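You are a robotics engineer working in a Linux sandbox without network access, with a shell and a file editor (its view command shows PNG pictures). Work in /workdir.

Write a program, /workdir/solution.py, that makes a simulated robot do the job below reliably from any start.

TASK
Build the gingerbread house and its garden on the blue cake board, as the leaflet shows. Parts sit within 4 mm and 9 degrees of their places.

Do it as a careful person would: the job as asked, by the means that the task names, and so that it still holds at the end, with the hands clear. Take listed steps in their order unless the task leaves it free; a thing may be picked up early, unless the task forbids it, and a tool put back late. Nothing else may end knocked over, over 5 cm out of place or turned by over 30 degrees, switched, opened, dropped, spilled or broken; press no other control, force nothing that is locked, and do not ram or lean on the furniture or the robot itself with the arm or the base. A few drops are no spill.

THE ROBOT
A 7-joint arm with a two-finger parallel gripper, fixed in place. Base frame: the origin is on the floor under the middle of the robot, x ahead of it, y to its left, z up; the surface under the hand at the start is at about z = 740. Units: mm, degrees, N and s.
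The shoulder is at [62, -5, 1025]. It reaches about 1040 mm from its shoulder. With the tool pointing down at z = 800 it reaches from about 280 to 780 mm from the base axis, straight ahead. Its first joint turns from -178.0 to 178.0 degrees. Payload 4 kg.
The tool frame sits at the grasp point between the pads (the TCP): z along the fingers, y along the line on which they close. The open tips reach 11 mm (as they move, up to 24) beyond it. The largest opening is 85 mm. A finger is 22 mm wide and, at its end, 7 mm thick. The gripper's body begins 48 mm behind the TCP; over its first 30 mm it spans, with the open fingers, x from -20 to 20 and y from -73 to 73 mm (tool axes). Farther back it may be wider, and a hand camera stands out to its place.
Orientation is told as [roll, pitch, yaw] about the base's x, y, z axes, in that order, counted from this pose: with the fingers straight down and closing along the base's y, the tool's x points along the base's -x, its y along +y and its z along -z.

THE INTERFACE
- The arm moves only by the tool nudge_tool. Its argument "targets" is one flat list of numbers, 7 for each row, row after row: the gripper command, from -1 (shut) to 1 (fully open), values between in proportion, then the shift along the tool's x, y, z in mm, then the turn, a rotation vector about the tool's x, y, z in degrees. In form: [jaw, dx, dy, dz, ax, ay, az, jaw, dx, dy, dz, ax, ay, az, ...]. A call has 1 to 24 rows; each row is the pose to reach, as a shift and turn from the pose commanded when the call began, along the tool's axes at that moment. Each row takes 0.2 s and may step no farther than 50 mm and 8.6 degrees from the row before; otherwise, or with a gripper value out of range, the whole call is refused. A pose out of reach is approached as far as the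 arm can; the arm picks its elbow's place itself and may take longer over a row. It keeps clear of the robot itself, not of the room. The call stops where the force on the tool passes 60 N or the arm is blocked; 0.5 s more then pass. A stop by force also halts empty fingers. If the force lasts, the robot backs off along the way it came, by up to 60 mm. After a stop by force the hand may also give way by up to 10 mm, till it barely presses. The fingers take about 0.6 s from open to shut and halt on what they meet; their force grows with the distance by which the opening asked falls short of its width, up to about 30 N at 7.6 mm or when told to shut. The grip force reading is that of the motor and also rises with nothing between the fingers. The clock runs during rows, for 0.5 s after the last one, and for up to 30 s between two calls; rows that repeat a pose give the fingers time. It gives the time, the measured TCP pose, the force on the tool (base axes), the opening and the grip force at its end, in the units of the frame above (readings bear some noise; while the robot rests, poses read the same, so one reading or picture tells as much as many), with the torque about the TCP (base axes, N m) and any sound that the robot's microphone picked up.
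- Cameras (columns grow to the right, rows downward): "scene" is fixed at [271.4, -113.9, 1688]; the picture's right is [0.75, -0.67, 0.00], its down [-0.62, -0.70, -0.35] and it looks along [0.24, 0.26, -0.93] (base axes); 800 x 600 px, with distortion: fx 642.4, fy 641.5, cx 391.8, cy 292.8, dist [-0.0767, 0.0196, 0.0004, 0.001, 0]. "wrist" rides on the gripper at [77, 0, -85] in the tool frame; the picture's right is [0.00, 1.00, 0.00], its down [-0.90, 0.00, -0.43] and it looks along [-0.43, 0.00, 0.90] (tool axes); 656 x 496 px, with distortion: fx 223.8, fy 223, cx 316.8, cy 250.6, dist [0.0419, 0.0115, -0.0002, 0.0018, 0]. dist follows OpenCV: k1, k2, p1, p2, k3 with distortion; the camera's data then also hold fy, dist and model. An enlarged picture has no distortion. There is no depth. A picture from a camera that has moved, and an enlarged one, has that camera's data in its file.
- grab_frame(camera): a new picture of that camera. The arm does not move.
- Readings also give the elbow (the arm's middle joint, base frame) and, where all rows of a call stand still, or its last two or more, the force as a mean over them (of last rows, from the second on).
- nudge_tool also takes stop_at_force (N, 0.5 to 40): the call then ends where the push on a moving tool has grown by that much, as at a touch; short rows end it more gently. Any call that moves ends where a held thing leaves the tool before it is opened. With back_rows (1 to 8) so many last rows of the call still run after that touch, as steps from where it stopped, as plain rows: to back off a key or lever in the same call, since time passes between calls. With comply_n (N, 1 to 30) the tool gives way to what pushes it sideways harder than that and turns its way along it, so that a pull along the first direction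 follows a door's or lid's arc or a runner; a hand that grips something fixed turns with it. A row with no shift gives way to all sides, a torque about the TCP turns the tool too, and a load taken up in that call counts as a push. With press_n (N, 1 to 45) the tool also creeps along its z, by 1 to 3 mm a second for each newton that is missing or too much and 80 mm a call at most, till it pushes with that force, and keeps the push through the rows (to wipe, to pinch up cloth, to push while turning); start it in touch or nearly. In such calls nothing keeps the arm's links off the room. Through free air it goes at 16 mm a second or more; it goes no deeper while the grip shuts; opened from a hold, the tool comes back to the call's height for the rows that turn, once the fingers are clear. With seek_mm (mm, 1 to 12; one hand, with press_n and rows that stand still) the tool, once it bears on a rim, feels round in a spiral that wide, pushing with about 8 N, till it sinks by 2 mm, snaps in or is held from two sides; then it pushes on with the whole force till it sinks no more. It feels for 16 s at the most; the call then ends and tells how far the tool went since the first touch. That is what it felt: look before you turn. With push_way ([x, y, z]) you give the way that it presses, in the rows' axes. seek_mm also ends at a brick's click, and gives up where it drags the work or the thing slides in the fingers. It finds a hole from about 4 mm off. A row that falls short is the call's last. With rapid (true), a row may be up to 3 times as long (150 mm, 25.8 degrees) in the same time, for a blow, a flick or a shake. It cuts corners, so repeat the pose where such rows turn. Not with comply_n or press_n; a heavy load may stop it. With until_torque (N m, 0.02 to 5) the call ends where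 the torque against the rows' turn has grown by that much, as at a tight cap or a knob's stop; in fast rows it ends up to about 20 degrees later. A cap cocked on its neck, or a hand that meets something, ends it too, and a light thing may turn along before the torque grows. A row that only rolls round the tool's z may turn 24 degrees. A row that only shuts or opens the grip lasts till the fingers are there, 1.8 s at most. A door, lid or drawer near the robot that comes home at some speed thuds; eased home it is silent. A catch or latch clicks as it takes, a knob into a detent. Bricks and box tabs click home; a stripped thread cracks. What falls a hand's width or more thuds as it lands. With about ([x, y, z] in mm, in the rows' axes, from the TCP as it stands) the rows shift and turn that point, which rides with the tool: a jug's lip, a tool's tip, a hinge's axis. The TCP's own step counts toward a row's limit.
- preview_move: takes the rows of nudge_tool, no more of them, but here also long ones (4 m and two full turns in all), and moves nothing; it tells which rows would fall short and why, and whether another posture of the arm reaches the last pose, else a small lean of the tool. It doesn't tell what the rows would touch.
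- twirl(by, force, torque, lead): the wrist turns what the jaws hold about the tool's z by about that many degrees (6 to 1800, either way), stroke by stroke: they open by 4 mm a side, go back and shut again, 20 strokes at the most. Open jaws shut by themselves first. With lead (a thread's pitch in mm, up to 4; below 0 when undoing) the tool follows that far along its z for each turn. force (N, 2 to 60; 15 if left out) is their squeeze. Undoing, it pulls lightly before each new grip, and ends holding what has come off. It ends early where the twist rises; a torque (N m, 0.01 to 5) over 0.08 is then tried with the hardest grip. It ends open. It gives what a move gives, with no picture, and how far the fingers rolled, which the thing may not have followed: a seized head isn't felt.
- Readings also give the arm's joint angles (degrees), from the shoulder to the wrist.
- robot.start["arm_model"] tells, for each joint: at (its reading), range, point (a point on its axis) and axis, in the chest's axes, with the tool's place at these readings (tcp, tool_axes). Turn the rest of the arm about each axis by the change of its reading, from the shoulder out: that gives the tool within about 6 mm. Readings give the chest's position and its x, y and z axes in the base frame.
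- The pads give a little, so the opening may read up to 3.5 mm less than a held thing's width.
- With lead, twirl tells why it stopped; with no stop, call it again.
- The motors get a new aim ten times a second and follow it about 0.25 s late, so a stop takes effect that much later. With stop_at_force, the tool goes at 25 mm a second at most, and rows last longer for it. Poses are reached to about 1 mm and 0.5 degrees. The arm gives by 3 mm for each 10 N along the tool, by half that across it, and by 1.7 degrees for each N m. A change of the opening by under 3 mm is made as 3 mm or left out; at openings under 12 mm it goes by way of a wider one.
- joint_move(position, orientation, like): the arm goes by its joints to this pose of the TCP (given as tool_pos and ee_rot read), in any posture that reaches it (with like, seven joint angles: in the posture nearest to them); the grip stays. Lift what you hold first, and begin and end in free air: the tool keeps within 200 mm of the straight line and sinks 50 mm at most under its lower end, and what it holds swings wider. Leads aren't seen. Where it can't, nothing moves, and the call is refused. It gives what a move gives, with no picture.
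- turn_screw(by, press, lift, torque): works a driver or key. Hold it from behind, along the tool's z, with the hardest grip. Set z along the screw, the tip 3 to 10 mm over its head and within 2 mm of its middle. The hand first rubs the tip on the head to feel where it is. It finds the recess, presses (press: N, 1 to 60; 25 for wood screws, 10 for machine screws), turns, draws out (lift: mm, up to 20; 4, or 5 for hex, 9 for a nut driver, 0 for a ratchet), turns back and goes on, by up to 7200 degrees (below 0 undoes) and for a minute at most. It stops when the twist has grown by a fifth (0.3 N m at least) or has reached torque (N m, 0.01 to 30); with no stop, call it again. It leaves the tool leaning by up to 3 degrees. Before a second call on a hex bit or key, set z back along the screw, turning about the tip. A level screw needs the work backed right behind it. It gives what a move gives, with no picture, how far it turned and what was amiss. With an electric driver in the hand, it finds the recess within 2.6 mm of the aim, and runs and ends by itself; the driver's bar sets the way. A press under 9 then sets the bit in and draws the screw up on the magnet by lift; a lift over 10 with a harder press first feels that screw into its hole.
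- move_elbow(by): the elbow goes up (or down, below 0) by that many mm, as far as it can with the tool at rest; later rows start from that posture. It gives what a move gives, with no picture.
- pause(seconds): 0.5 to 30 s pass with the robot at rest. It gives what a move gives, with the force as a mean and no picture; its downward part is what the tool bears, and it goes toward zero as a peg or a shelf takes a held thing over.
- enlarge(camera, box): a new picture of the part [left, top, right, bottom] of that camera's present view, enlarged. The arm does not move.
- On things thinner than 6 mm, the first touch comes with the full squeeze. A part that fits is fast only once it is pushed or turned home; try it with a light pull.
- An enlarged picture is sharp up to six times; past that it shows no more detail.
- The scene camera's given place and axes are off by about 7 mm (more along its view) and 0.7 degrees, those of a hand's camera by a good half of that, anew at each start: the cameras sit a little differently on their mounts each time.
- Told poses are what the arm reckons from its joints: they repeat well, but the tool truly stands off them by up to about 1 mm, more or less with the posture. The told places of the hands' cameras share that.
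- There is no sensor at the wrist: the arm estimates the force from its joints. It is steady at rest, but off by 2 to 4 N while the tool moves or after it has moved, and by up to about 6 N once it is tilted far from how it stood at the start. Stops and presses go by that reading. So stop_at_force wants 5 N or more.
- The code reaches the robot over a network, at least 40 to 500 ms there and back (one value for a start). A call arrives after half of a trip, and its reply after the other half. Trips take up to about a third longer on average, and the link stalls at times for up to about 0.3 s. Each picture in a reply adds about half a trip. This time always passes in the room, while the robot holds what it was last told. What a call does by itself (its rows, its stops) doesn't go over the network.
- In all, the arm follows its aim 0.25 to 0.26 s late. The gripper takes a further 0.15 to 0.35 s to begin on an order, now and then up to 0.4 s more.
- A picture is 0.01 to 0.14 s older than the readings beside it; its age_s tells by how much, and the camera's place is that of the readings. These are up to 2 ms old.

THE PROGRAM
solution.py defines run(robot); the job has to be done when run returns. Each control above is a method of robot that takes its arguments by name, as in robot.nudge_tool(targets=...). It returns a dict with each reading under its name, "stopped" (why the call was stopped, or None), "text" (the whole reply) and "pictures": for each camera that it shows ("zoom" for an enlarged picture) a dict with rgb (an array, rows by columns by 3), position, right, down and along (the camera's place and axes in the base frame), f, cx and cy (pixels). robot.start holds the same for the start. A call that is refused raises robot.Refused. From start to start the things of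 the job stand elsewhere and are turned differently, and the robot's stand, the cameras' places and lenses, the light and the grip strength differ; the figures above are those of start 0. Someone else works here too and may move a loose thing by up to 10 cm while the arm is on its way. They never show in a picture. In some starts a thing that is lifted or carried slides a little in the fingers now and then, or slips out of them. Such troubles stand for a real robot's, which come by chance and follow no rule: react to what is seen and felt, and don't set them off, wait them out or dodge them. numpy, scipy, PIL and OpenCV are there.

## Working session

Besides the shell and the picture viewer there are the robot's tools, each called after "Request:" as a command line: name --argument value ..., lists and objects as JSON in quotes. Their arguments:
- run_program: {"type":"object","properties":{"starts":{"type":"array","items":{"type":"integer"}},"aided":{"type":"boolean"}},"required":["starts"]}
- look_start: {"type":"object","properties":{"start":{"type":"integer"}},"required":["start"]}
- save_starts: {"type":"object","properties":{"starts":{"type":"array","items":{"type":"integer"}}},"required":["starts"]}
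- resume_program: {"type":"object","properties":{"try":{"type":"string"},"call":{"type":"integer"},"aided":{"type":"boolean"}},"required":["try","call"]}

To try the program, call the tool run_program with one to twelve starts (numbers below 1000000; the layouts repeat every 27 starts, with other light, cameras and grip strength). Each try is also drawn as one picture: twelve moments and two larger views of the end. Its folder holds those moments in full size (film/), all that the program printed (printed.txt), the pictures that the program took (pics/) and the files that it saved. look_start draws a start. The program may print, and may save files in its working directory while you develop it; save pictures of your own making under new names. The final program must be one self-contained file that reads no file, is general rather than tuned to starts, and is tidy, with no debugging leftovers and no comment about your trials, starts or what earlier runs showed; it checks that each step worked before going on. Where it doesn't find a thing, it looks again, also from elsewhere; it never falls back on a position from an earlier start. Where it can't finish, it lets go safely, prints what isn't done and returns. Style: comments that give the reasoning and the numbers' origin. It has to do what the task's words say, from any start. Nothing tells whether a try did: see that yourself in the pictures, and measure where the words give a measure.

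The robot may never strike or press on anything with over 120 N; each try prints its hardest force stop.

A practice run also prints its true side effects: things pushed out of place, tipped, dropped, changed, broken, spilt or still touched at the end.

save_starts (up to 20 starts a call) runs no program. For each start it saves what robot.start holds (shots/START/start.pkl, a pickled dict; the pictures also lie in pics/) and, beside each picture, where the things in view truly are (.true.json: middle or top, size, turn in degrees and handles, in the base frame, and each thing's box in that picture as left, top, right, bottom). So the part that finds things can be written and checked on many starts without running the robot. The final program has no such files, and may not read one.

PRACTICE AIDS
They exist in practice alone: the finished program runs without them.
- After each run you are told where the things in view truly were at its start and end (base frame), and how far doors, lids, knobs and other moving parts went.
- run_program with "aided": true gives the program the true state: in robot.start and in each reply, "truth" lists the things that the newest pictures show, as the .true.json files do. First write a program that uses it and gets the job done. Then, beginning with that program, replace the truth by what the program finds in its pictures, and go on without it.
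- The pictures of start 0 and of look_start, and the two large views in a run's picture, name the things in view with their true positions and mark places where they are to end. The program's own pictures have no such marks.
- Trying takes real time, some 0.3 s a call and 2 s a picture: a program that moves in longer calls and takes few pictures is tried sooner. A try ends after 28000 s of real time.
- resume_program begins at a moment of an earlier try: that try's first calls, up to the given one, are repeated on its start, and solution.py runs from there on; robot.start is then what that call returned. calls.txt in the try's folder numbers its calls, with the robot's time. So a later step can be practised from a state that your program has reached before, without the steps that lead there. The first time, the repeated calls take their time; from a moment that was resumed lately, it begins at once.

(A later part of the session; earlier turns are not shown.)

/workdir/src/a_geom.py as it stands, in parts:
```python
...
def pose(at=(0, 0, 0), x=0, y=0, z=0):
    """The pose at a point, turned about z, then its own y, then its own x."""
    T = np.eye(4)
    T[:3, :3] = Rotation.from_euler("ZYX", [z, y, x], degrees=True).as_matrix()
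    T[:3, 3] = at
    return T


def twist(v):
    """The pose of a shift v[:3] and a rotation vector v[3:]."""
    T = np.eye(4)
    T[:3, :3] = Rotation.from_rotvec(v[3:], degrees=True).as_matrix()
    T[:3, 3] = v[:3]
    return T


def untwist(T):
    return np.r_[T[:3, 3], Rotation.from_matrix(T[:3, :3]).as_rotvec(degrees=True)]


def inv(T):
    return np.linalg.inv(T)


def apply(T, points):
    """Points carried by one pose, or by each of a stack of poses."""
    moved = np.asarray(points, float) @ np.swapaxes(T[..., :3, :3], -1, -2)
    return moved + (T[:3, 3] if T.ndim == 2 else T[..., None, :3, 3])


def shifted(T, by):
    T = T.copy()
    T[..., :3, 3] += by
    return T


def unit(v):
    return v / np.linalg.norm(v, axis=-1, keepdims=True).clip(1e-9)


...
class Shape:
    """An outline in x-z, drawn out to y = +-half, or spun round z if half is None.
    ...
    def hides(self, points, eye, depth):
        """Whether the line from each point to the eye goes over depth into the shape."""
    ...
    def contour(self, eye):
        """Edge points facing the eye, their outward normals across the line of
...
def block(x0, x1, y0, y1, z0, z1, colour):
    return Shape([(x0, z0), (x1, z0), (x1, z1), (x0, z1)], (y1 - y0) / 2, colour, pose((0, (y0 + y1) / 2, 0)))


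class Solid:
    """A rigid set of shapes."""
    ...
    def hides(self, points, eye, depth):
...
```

View /workdir/pics/a.png

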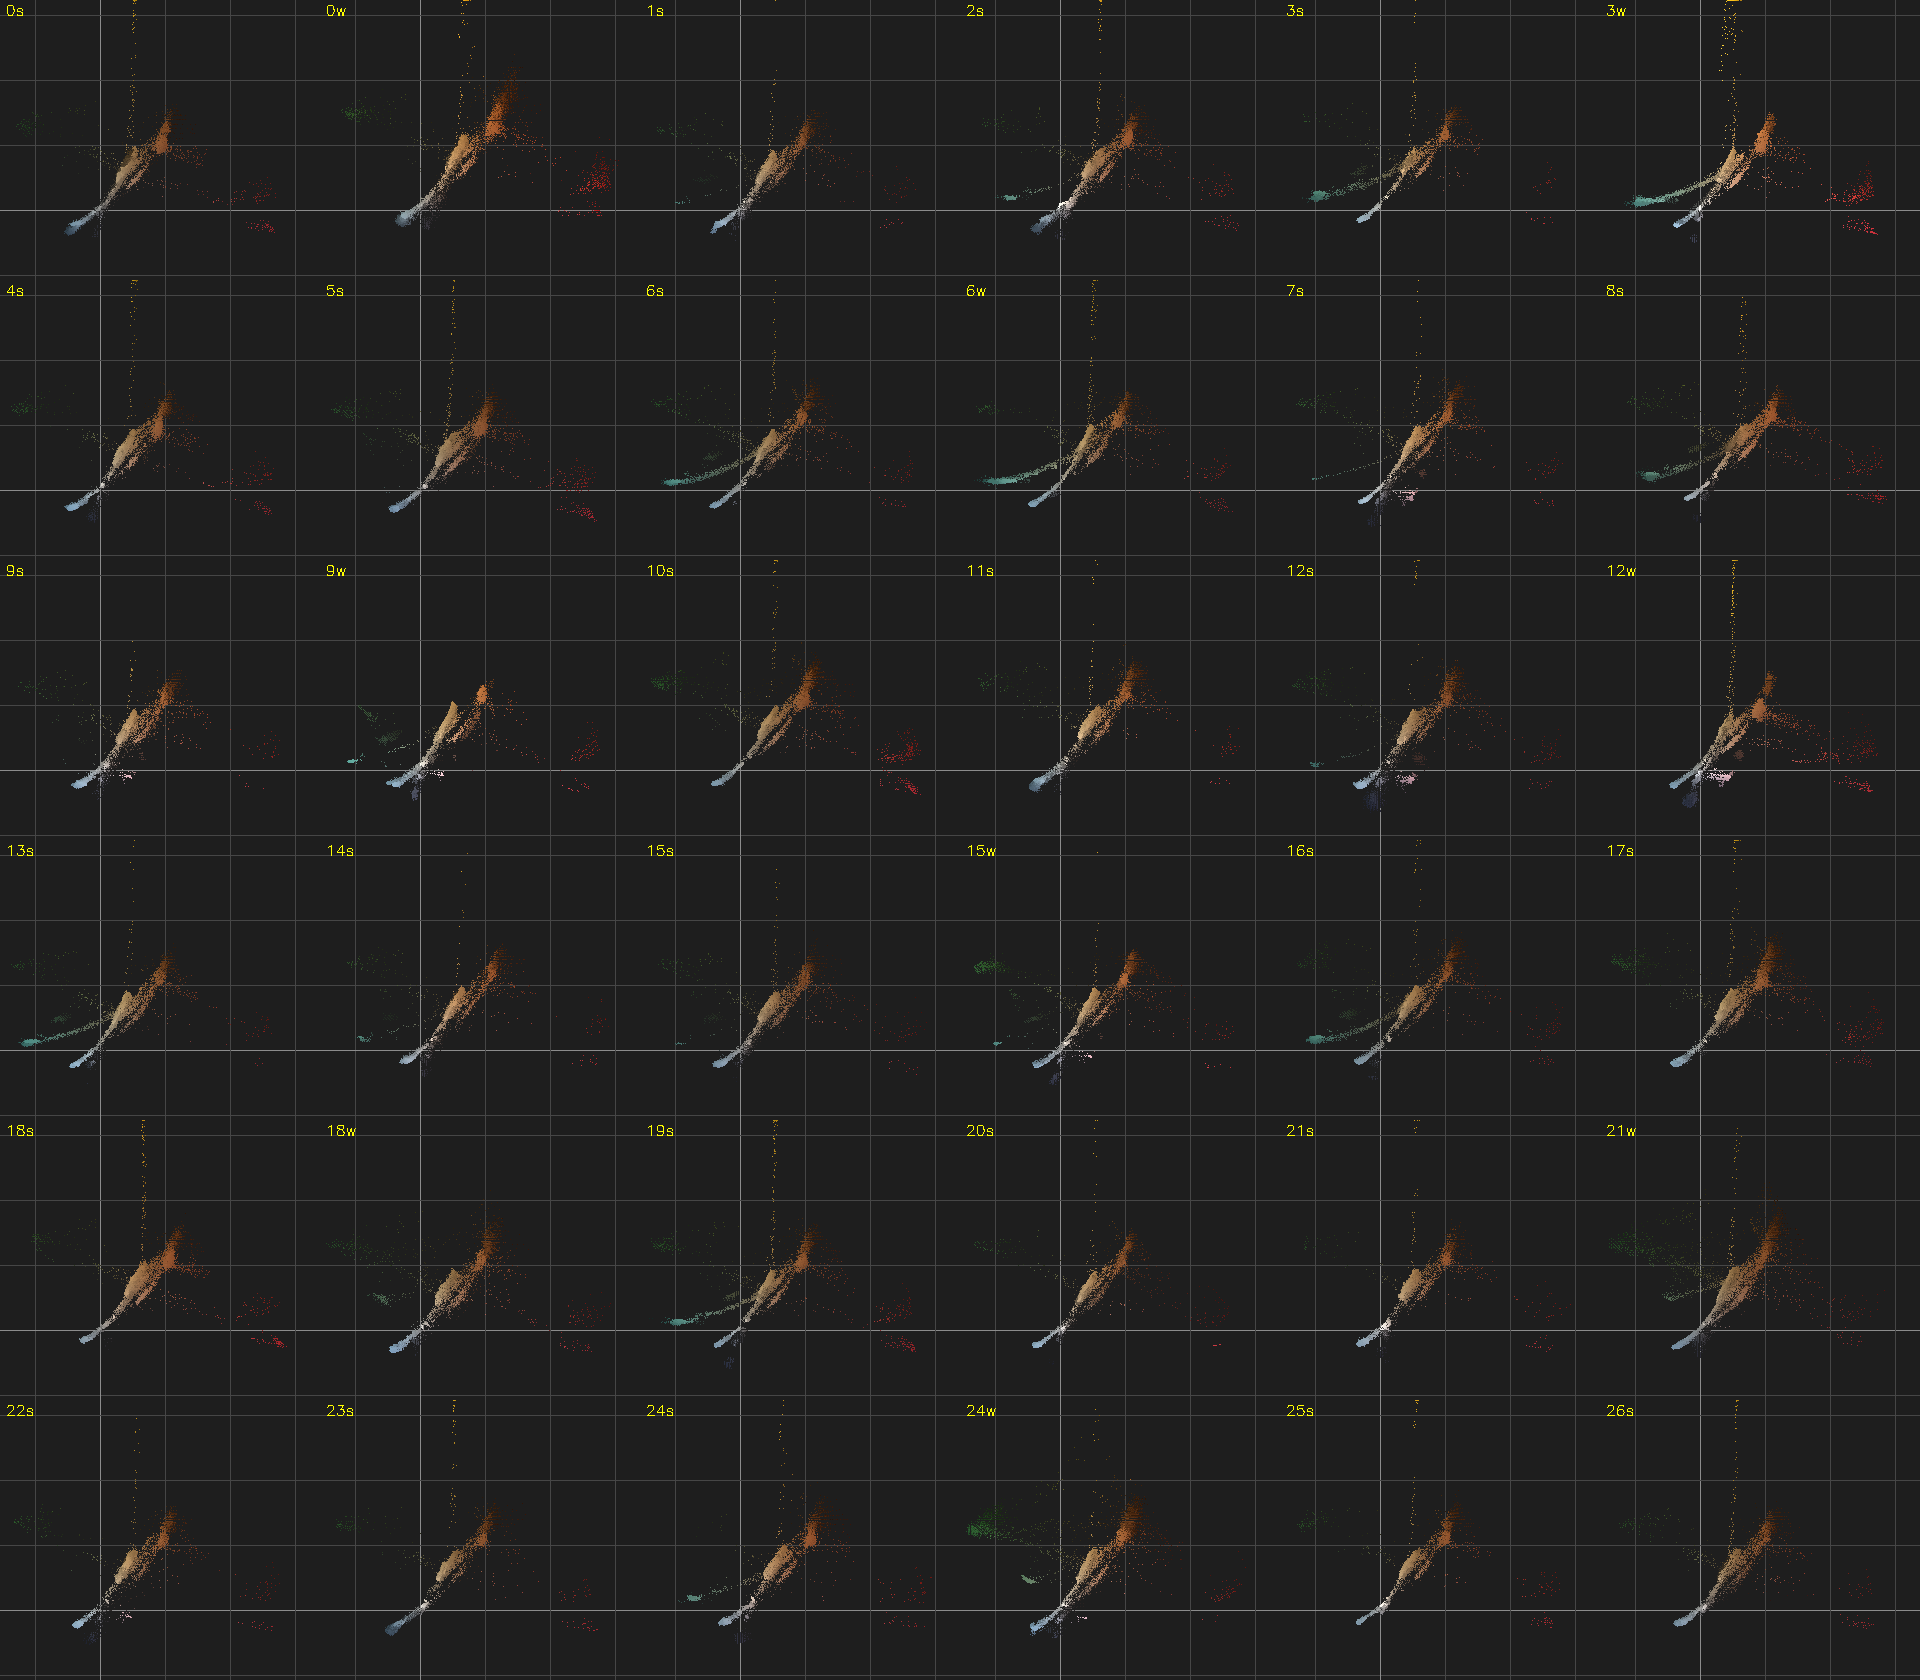

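```bash
cd /workdir; cat > src/c_vision.py <<'EOF'
from a_geom import *  # DEV

# ------------------------------------------------------------------ pictures

# Colours as ranges of u = log(red / green) and v = log(green / blue), which
# hardly change with shade. They hold once the camera's cast is taken out.
COLOURS = {
    "ginger": ((0.38, 0.90), (0.33, 3.0)),
    "green": ((-3.0, -0.20), (0.28, 3.0)),
    "blue": ((-0.50, -0.09), (-0.35, 0.0)),
    "white": ((-0.09, 0.13), (-0.10, 0.22)),
    "wood": ((0.10, 0.37), (0.19, 0.75)),
    "red": ((0.85, 3.0), (-0.60, 0.45)),
    "yellow": ((0.05, 0.45), (0.90, 5.0)),
}
BLUE_CHROMA = np.array([-0.20, -0.125])   # the board under neutral light


def within(value, low, high, soft=0.04):
    return np.clip(np.minimum(value - low, high - value) / (2 * soft) + 0.5, 0, 1)


def sample(image, uv):
    """The image at these pixel places, 0 outside it."""
    flat = uv.reshape(-1, 2).astype(np.float32)
    padded = np.zeros((-(-max(len(flat), 1) // 1024) * 1024, 2), np.float32)
    padded[:len(flat)] = flat
    out = cv2.remap(image, padded.reshape(-1, 1024, 2), None, cv2.INTER_LINEAR)
    return out.reshape(-1, *image.shape[2:])[:len(flat)].reshape(uv.shape[:-1] + image.shape[2:])


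def camera_pose(picture):
    T = np.eye(4)
    T[:3, :3] = Rotation.from_matrix(np.c_[picture["right"], picture["down"], picture["along"]]).as_matrix()
    T[:3, 3] = picture["position"]
    return T


class View:
    """An undistorted picture and the pose it was taken from.

    screens are the (solid, pose) pairs of the robot that may stand in its way;
    wobble is how far (mm) it may be shifted against other views.
    """

    def __init__(self, picture, T, cast=(0, 0), screens=(), wobble=0.3):
        self.rgb, self.f = picture["rgb"], picture["f"]
        self.centre = np.array([picture["cx"], picture["cy"]])
        self.size = np.array(self.rgb.shape[1::-1])
        self.T, self.cast, self.screens, self.wobble = T, cast, list(screens), wobble
        self._cache = {}

    @property
    def eye(self):
        return self.T[:3, 3]

    def project(self, points):
        p = (points - self.eye) @ self.T[:3, :3]
        return self.f * p[..., :2] / p[..., 2:].clip(1) + self.centre

    def ray(self, uv):
        d = (np.asarray(uv) - self.centre) / self.f
        return np.concatenate([d, np.ones_like(d[..., :1])], -1) @ self.T[:3, :3].T

    def on_level(self, uv, z):
        ray = self.ray(uv)
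        return self.eye + ray * (z - self.eye[2]) / ray[..., 2:]

    def scale(self, points):
        """Pixels per mm at these points."""
        return self.f / ((points - self.eye) @ self.T[:3, 2]).clip(1)

    def frames(self, points, margin=3):
        uv = self.project(points)
        return np.all((uv > margin) & (uv < self.size - 1 - margin), -1)

    def sees(self, points, others=()):
        """Which points are in the picture with neither the robot nor others before them."""
        seen = self.frames(points)
        for things, depth in ((self.screens, -1.0), (others, 0.3)):
            for solid, T in things:
                i = np.flatnonzero(seen)
                if len(i):
                    back = inv(T)
                    seen[i] = ~solid.hides(apply(back, points[i]), apply(back, self.eye), depth)
        return seen

    def _kept(self, key, make):
        if key not in self._cache:
            self._cache[key] = make()
        return self._cache[key]

    def smooth(self, blur):
        return self._kept(blur, lambda: cv2.GaussianBlur(self.rgb.astype(np.float32), (0, 0), blur))

    def chroma(self):
        def make():
            log = np.log(self.smooth(1.0) + 6)
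            return log[..., :2] - log[..., 1:] - np.float32(self.cast)
        return self._kept("chroma", make)

    def colour(self, name, blur=0):
        """How much each pixel is of this colour, 0 to 1."""
        def make():
            if blur:
                return cv2.GaussianBlur(self.colour(name), (0, 0), blur)
            (u, v), uv = COLOURS[name], self.chroma()
            share = within(uv[..., 0], *u) * within(uv[..., 1], *v)
            # The black fingers are as colourless as icing.
            return share * within(self.smooth(1.0)[..., 1], 50, 999, 15) if name == "white" else share
        return self._kept((name, blur), make)

    def forget(self):
        self._cache = {}


# ------------------------------------------------------------------ fitting a solid to pictures

class Edges:
    """The edges of a solid that a view should show, in the solid's frame."""

    def __init__(self, solid, T, view, others):
        eye = apply(inv(T), view.eye)
        found = [(s.colour, *s.contour(eye)) for s in solid.shapes if s.colour in COLOURS]
        colour = np.concatenate([np.full(len(p), c) for c, p, _, _ in found])
        p, m, rim = (np.concatenate(c) for c in list(zip(*found))[1:])
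        # Both sides of an edge have to be in sight for it to be measured.
        seen = view.sees(apply(T, p + 0.15 * m), [(solid, T), *others])
        for side in (-0.8, 0.8):
            seen[seen] = view.sees(apply(T, p + side * m)[seen], others)
        self.view, self.colour, self.p, self.m, self.rim = view, colour[seen], p[seen], m[seen], rim[seen]

    def measure(self, T, reach):
        """Scan across each edge and score every place where the picture has one."""
        view, n = self.view, len(self.p)
        p, m = apply(T, self.p), self.m @ T[:3, :3].T
        self.pixel = 1 / view.scale(p)
        step = np.maximum(reach / 9, 0.8 * self.pixel)
        blur = float(np.clip(2 ** np.round(np.log2(np.median(step / self.pixel) * 0.7)), 0.5, 4))
        taps = np.arange(-13, 14)
        line = p[:, None] + (step[:, None] * taps)[..., None] * m[:, None]
        along = np.cross(m, unit(p - view.eye)) * np.maximum(self.pixel * 1.5, 0.35)[:, None]
        uv = np.stack([view.project(line + k * along[:, None]) for k in (-1, 0, 1)])
        rgb = sample(view.smooth(blur), uv).mean(0)
        inside = np.zeros((n, len(taps)), np.float32)
        for name in set(self.colour):
            i = self.colour == name
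            inside[i] = sample(view.colour(name), uv[:, i]).mean(0)
        # A change of hue counts for more than one of brightness, which shadows also give.
        change = rgb[:, 2:] - rgb[:, :-2]
        level = rgb[:, 2:] + rgb[:, :-2] + 30
        relative = 2 * change / level
        contrast = np.abs(relative.mean(2)) + 3 * relative.std(2)
        strength = np.linalg.norm(change, axis=2) + 3 * (relative.std(2) * level.mean(2))
        a, b, c = strength[:, 1:-3], strength[:, 2:-2], strength[:, 3:-1]
        peak = (b >= a) & (b > c) & view.frames(line, 1)[:, 3:-3]
        self.places = step[:, None] * (taps[3:-3] + (0.5 * (a - c) / (a - 2 * b + c - 1e-6)).clip(-0.5, 0.5))
        before = np.maximum(inside[:, :-6], inside[:, 1:-5])
        after = np.minimum(inside[:, 6:], inside[:, 5:-1])
        fitting = np.where(self.rim[:, None], (0.05 + before) * (1 - 0.65 * after), 0.4 * before * after)
        self.scores = peak * fitting * np.clip((contrast[:, 2:-2] - 0.03) / 0.15, 0, 1)

    def match(self, moved, spread):
        """For edges moved so far since the scan: the gap to the likeliest place, and its score."""
        gaps = self.places - moved[:, None]
        spread = np.maximum(spread, self.pixel)[:, None]
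        best = np.argmax(self.scores / (1 + (gaps / spread) ** 2) ** 2, 1)
        rows = np.arange(len(best))
        return gaps[rows, best], self.scores[rows, best]


class Fit:
    """A pose found in pictures. quality is the share of the silhouette that lies on
    edges of the right colour, count the number of edge points looked at, doubt the
    standard error along each axis, and mount the correction of the camera's pose."""

    def __init__(self, T, quality=0.0, count=0, doubt=None, mount=None):
        self.T, self.quality, self.count, self.doubt, self.mount = T, quality, count, doubt, mount


def levers(T, p, m):
    """How a small shift and turn in the frame T move the points p along m."""
    p, m = apply(inv(T), p), m @ T[:3, :3]
    return np.c_[m, np.radians(np.cross(p, m))]


def fit(solid, T, views, freedom, others=(), reach=4.0, pivot=None, mount=None):
    """Move a solid from T until its edges lie on those in the views.

    freedom gives how far it may be expected to shift and turn along the axes of
    pivot (by default its own). With mount, the same for the camera on its mount,
    which is then solved for as well. The scans narrow from reach to 0.8 mm.
    """
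    grip = np.eye(4) if pivot is None else inv(T) @ pivot
    first = T @ grip
    spreads = [freedom, np.full(6, 1e-4) if mount is None else mount]
    spreads += [np.full(3, v.wobble if len(views) > 1 else 1e-4) for v in views]
    stiffness = 1 / np.concatenate(spreads).astype(float) ** 2
    state = np.zeros(len(stiffness))
    reaches = [reach * 0.55 ** k for k in range(8) if reach * 0.55 ** k > 1.0] + [0.8, 0.8]
    edges = []
    for k, span in enumerate(reaches):
        # A camera that is off by a pose sees what a true one would of a solid moved the other way.
        seen = [v.T @ inv(shifted(twist(state[6:12]), state[12 + 3 * i:15 + 3 * i])) @ inv(v.T) @ T
                for i, v in enumerate(views)]
        if k in (0, len(reaches) - 3):
            edges = [Edges(solid, S, v, [(o, S @ inv(T) @ P) for o, P in others]) for S, v in zip(seen, views)]
        used = []
        for i, (e, S) in enumerate(zip(edges, seen)):
            if len(e.p) > 3:
                e.measure(S, span)
                p, m = apply(S, e.p), e.m @ S[:3, :3].T
                J = np.zeros((len(p), len(state)))
                J[:, :6], J[:, 6:12] = levers(S @ grip, p, m), -levers(e.view.T, p, m)
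                J[:, 12 + 3 * i:15 + 3 * i] = J[:, 6:9]
                used.append((e, J))
        if not used:
            return Fit(T)
        step = np.zeros(len(state))
        for spread in span * np.array([0.8, 0.55, 0.4, 0.3]):
            H, g = np.diag(stiffness), -stiffness * state
            for e, J in used:
                gap, score = e.match(J @ step, spread)
                # Neighbouring points share their errors, hence the floor of 0.4 mm.
                noise = 0.4 ** 2 + (1.5 * e.pixel) ** 2 + (0.5 * spread) ** 2
                w = score / noise / (1 + (gap / np.maximum(spread, e.pixel)) ** 2) ** 2
                H, g = H + (J.T * w) @ J, g + (J.T * w) @ (gap + J @ step)
            step = np.linalg.solve(H, g)
        T = T @ grip @ twist(step[:6]) @ inv(grip)
        state = state + step
        state[:6] = untwist(inv(first) @ T @ grip)
    hits = []
    for e, J in used:
        gap, score = e.match(J @ step, 0.3)
        hits.append(((np.abs(gap) < np.maximum(0.5, 1.2 * e.pixel)) & (score > 0.12))[e.rim])
    hits = np.concatenate(hits)
    return Fit(T, hits.mean() if len(hits) else 0.0, len(hits), np.sqrt(np.diag(np.linalg.inv(H))[:6]),
               twist(state[6:12]))
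EOF
cat > dev/tools.py <<'EOF'
import sys,pickle,cv2,numpy as np,time
sys.path.insert(0,'/workdir/src'); sys.path.insert(0,'/workdir/dev')
from c_vision import *
from rect import rect
def draw(view,items,others=(),k=1,im=None,col=(0,255,0)):
    if im is None: im=cv2.resize(np.ascontiguousarray(view.rgb[...,::-1]),None,fx=k,fy=k,interpolation=cv2.INTER_CUBIC)
    for j,(s,T) in enumerate(items):
        e=Edges(s,T,view,[x for i,x in enumerate(items) if i!=j]+list(others))
        for uv,r in zip((view.project(apply(T,e.p))+.5)*k-.5,e.rim): cv2.circle(im,tuple(np.round(uv*8).astype(int)),6,col if r else (255,0,255),-1,cv2.LINE_AA,3)
    return im
def tile(ims,cols,path,w=None):
    H=max(i.shape[0] for i in ims); W=max(i.shape[1] for i in ims)
    ims=[cv2.copyMakeBorder(i,0,H-i.shape[0],0,W-i.shape[1],0) for i in ims]
    while len(ims)%cols: ims.append(ims[0]*0)
    o=np.vstack([np.hstack(ims[i:i+cols]) for i in range(0,len(ims),cols)])
    if w: o=cv2.resize(o,None,fx=w/o.shape[1],fy=w/o.shape[1],interpolation=cv2.INTER_AREA)
    cv2.imwrite(path,o)
def refine(make,P,keys,cases,reach=1.0,prior=1.0):
    """cases: list of (T, view, others). One Gauss-Newton step over model parameters with each view's pose free (weakly)."""
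    S=make(P); H=np.eye(len(keys))/prior**2; g=np.zeros(len(keys))
    Ss=[make({**P,k:P[k]+.02}) for k in keys]
    for T,v,others,free in cases:
        e=Edges(S,T,v,others)
        if len(e.p)<5: continue
        e.measure(T,reach); gap,sc=e.match(np.zeros(len(e.p)),reach*.4); eye=apply(inv(T),v.eye)
        from scipy.spatial import cKDTree
        J=[]
        for s2 in Ss:
            c=[s.contour(eye) for s in s2.shapes]; p2=np.concatenate([a[0] for a in c]); m2=np.concatenate([a[1] for a in c])
            d,i=cKDTree(np.c_[p2,m2*3]).query(np.c_[e.p,e.m*3]); j=np.sum((p2[i]-e.p)*e.m,1)/.02; j[(d>1.2)|(abs(j)>2.5)]=0; J.append(j)
        J=np.array(J).T; K=levers(np.eye(4),e.p,e.m); w=sc/(.2**2+e.pixel**2)/(1+(gap/(reach*.4))**2)**2
        A=(K.T*w)@K+np.diag(1/np.array(free)**2); B=(J.T*w)@K
        H+=(J.T*w)@J-B@np.linalg.solve(A,B.T); g+=(J.T*w)@gap-B@np.linalg.solve(A,(K.T*w)@gap)
    d=np.linalg.solve(H,g); return {**P,**{k:P[k]+x for k,x in zip(keys,d)}},dict(zip(keys,np.sqrt(np.diag(np.linalg.inv(H)))))
EOF
cat > dev/boardfit.py <<'EOF'
from tools import *
P=dict(W=130,D=117.5,t=6,gi=4.3,go=8,h=9,cw=1.5,ch=2,hy=60,gy=39.5,gl=34,gs=52.3,sw=3.5,sl=7.7,sh=9,sx=45,slen=26,tx=-90,ty=-25.5,tl=28.5,tg=8,ts=30.5,fx=84,fy=-25,fl=19.5,fs=21,nx=73.5,ny=-94,nl=32.5,ns=34,kx=24.5,ky=-54,kh=22,kr0=7.8,kr1=6.6,kr2=4.2)
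def make(P):
    globals().update(P)
    S=[block(-W,W,-D,D,-t,0,'blue')]
    def rails(at,half):
        for s in (90,-90): S.append(Shape([(gi,0),(go,0),(go,h),(gi+cw,h),(gi,h-ch)],half,'white',at@pose(z=s)))
    def stops(at,x):
        for s in (0,180): S.append(Shape([(x,0),(x+sw,0),(x+sw,sh-.5),(x+sw-.5,sh),(x+.5,sh),(x,sh-.5)],sl,'white',at@pose(z=s)))
    for s in (-1,1):
        a=pose((0,hy+s*gy,0)); rails(a,gl); stops(a,gs); rails(pose((s*sx,hy,0),z=90),slen)
        a=pose((s*nx,ny,0)); rails(a,nl); stops(a,ns); rails(pose((tx+s*(tl+tg)/2,ty,0)),(tl-tg)/2)
        S.append(Shape([(2.8,0),(kr0,0),(kr1,kh),(kr2,kh),(2.8,kh-4)],None,'white',pose((s*kx,ky,0))))
    stops(pose((tx,ty,0)),ts); a=pose((fx,fy,0)); rails(a,fl); stops(a,fs)
    return Solid(S)
if __name__=='__main__':
  sets=[]
  for run,T in (('006_start6',pose((578,207,746),z=-88)),('007_start16',pose((537,121,746),z=-88))):
    L=[e for e in pickle.load(open(f'runs/{run}/log.pkl','rb')) if e['tag']=='board' and e['cam']=='wrist']
    sets.append([T,[View(e['pic'],camera_pose(e['pic'])) for e in L]])
  for it in range(6):
    S=make(P); cases=[]
    for st in sets:
        T,V=st; t0=time.time(); f=fit(S,T,V,[5,5,3,.05,.05,3],reach=8 if it==0 else 2,mount=[4,4,4,.5,.5,.5]); st[0]=f.T
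        print(round(time.time()-t0,1),np.round(untwist(f.T),2),np.round(untwist(f.mount),2),round(f.quality,2))
        for v in V:
            v.T=v.T@f.mount; g=fit(S,f.T,[v],[1,1,1,.2,.2,.2],reach=1.5); cases.append((g.T,v,[],[.5,.5,.5,.1,.1,.1]))
            if it==5: print('   ',np.round(untwist(inv(f.T)@g.T),2),round(g.quality,2))
    P,sd=refine(make,P,[k for k in P if k not in('W','D')],cases,reach=2.5 if it<2 else 1)
  print({k:round(float(v),2) for k,v in P.items()})
  tile([draw(cases[i][1],[(S,cases[i][0])],k=1.4) for i in (2,3,7,21)],2,'pics/a.png')
EOF
time python3 dev/boardfit.py
```

```text
4.4 [ 5.7234e+02  2.0561e+02  7.5123e+02  2.3000e-01 -4.8000e-01 -8.7880e+01] [-0.27 -2.11  4.8  -0.22  0.06  0.32] 0.54
1.1 [ 5.3284e+02  1.2104e+02  7.5878e+02  8.0000e-02 -6.0000e-02 -8.7620e+01] [-2.07  6.35 -9.14  0.71  0.37 -0.46] 0.52
2.6 [ 5.7203e+02  2.0553e+02  7.5270e+02  1.5000e-01 -5.1000e-01 -8.7700e+01] [ 0.59  0.89  0.31  0.17  0.05 -0.21] 0.76
0.7 [ 5.3155e+02  1.2090e+02  7.5618e+02  1.2000e-01 -1.1000e-01 -8.7650e+01] [-0.2  -3.77  3.01 -0.32 -0.03 -0.17] 0.71
2.6 [ 5.7222e+02  2.0557e+02  7.5267e+02  7.0000e-02 -3.2000e-01 -8.7630e+01] [-0.14 -0.34  1.07 -0.01  0.06 -0.1 ] 0.81
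0.7 [ 5.3121e+02  1.2081e+02  7.5396e+02  1.1000e-01 -8.0000e-02 -8.7900e+01] [ 0.48 -2.16  2.91 -0.1  -0.14  0.17] 0.82
2.8 [ 5.7223e+02  2.0558e+02  7.5258e+02  2.0000e-02 -2.4000e-01 -8.7650e+01] [ 0.01 -0.17  0.33 -0.02 -0.    0.  ] 0.8
0.7 [ 5.3120e+02  1.2081e+02  7.5335e+02  8.0000e-02 -3.0000e-02 -8.8070e+01] [ 0.16 -0.47  0.83 -0.03 -0.07  0.14] 0.8
2.8 [ 5.7223e+02  2.0557e+02  7.5254e+02 -1.0000e-02 -2.0000e-01 -8.7660e+01] [-0.   -0.08  0.13 -0.01  0.    0.  ] 0.8
0.7 [ 5.3120e+02  1.2081e+02  7.5317e+02  4.0000e-02 -0.0000e+00 -8.8150e+01] [ 0.05 -0.18  0.27 -0.02 -0.03  0.06] 0.79
2.7 [ 5.7223e+02  2.0557e+02  7.5255e+02 -3.0000e-02 -1.8000e-01 -8.7660e+01] [-0.   -0.03  0.03 -0.01  0.   -0.  ] 0.79
    [ 0.05 -0.04  0.05  0.01  0.   -0.01] 0.76
    [-0.07  0.02  0.27  0.02  0.06  0.  ] 0.76
    [-0.11 -0.01  0.2   0.03  0.01 -0.  ] 0.82
    [-0.12 -0.03  0.24  0.01 -0.01 -0.02] 0.77
    [-0.09 -0.04  0.35  0.06  0.01  0.03] 0.79
    [-0.07 -0.13 -0.52 -0.02 -0.08 -0.01] 0.81
    [ 0.1   0.18  0.22 -0.02  0.04  0.01] 0.78
    [-0.13  0.11  0.03  0.    0.01  0.01] 0.78
    [ 0.02  0.15 -0.07  0.09  0.    0.02] 0.8
    [-0.03  0.08 -0.11 -0.01 -0.01  0.04] 0.8
    [ 0.06  0.08 -0.03  0.02  0.02  0.  ] 0.82
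    [-0.09 -0.04 -0.08 -0.05 -0.   -0.03] 0.81
    [ 0.02  0.07 -0.1   0.01 -0.01 -0.01] 0.79
    [ 0.14 -0.24 -0.11  0.   -0.03 -0.01] 0.78
    [ 0.23 -0.06  0.14 -0.07  0.02  0.02] 0.81
    [ 0.23 -0.02 -0.12  0.01  0.   -0.01] 0.82
    [ 0.17 -0.06 -0.13  0.01  0.01  0.01] 0.83
    [-0.06  0.08  0.1  -0.04  0.05 -0.03] 0.74
    [-0.04 -0.26 -0.23  0.04  0.02 -0.02] 0.82
    [-0.22  0.2  -0.12 -0.02  0.04  0.05] 0.87
0.7 [ 5.3121e+02  1.2081e+02  7.5312e+02  2.0000e-02  2.0000e-02 -8.8180e+01] [ 0.02 -0.07  0.08 -0.01 -0.01  0.02] 0.79
    [0.04 0.05 0.16 0.   0.01 0.02] 0.79
    [-0.06  0.01 -0.17 -0.06 -0.03  0.02] 0.79
    [ 0.03 -0.05  0.23 -0.01 -0.   -0.01] 0.78
    [-0.01  0.03 -0.23 -0.07  0.02 -0.04] 0.79
{'W': 130.0, 'D': 117.5, 't': 6.0, 'gi': 4.09, 'go': 7.64, 'h': 9.73, 'cw': 1.45, 'ch': 1.72, 'hy': 58.43, 'gy': 39.32, 'gl': 33.24, 'gs': 52.5, 'sw': 2.83, 'sl': 7.47, 'sh': 8.0, 'sx': 44.47, 'slen': 25.0, 'tx': -88.85, 'ty': -26.48, 'tl': 29.16, 'tg': 8.19, 'ts': 30.33, 'fx': 82.8, 'fy': -24.48, 'fl': 19.06, 'fs': 20.22, 'nx': 72.7, 'ny': -93.09, 'nl': 32.19, 'ns': 33.34, 'kx': 24.26, 'ky': -52.79, 'kh': 19.75, 'kr0': 7.96, 'kr1': 5.89, 'kr2': 3.76}
real	1m12.993s
user	1m35.354s
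sys	0m1.415s
```

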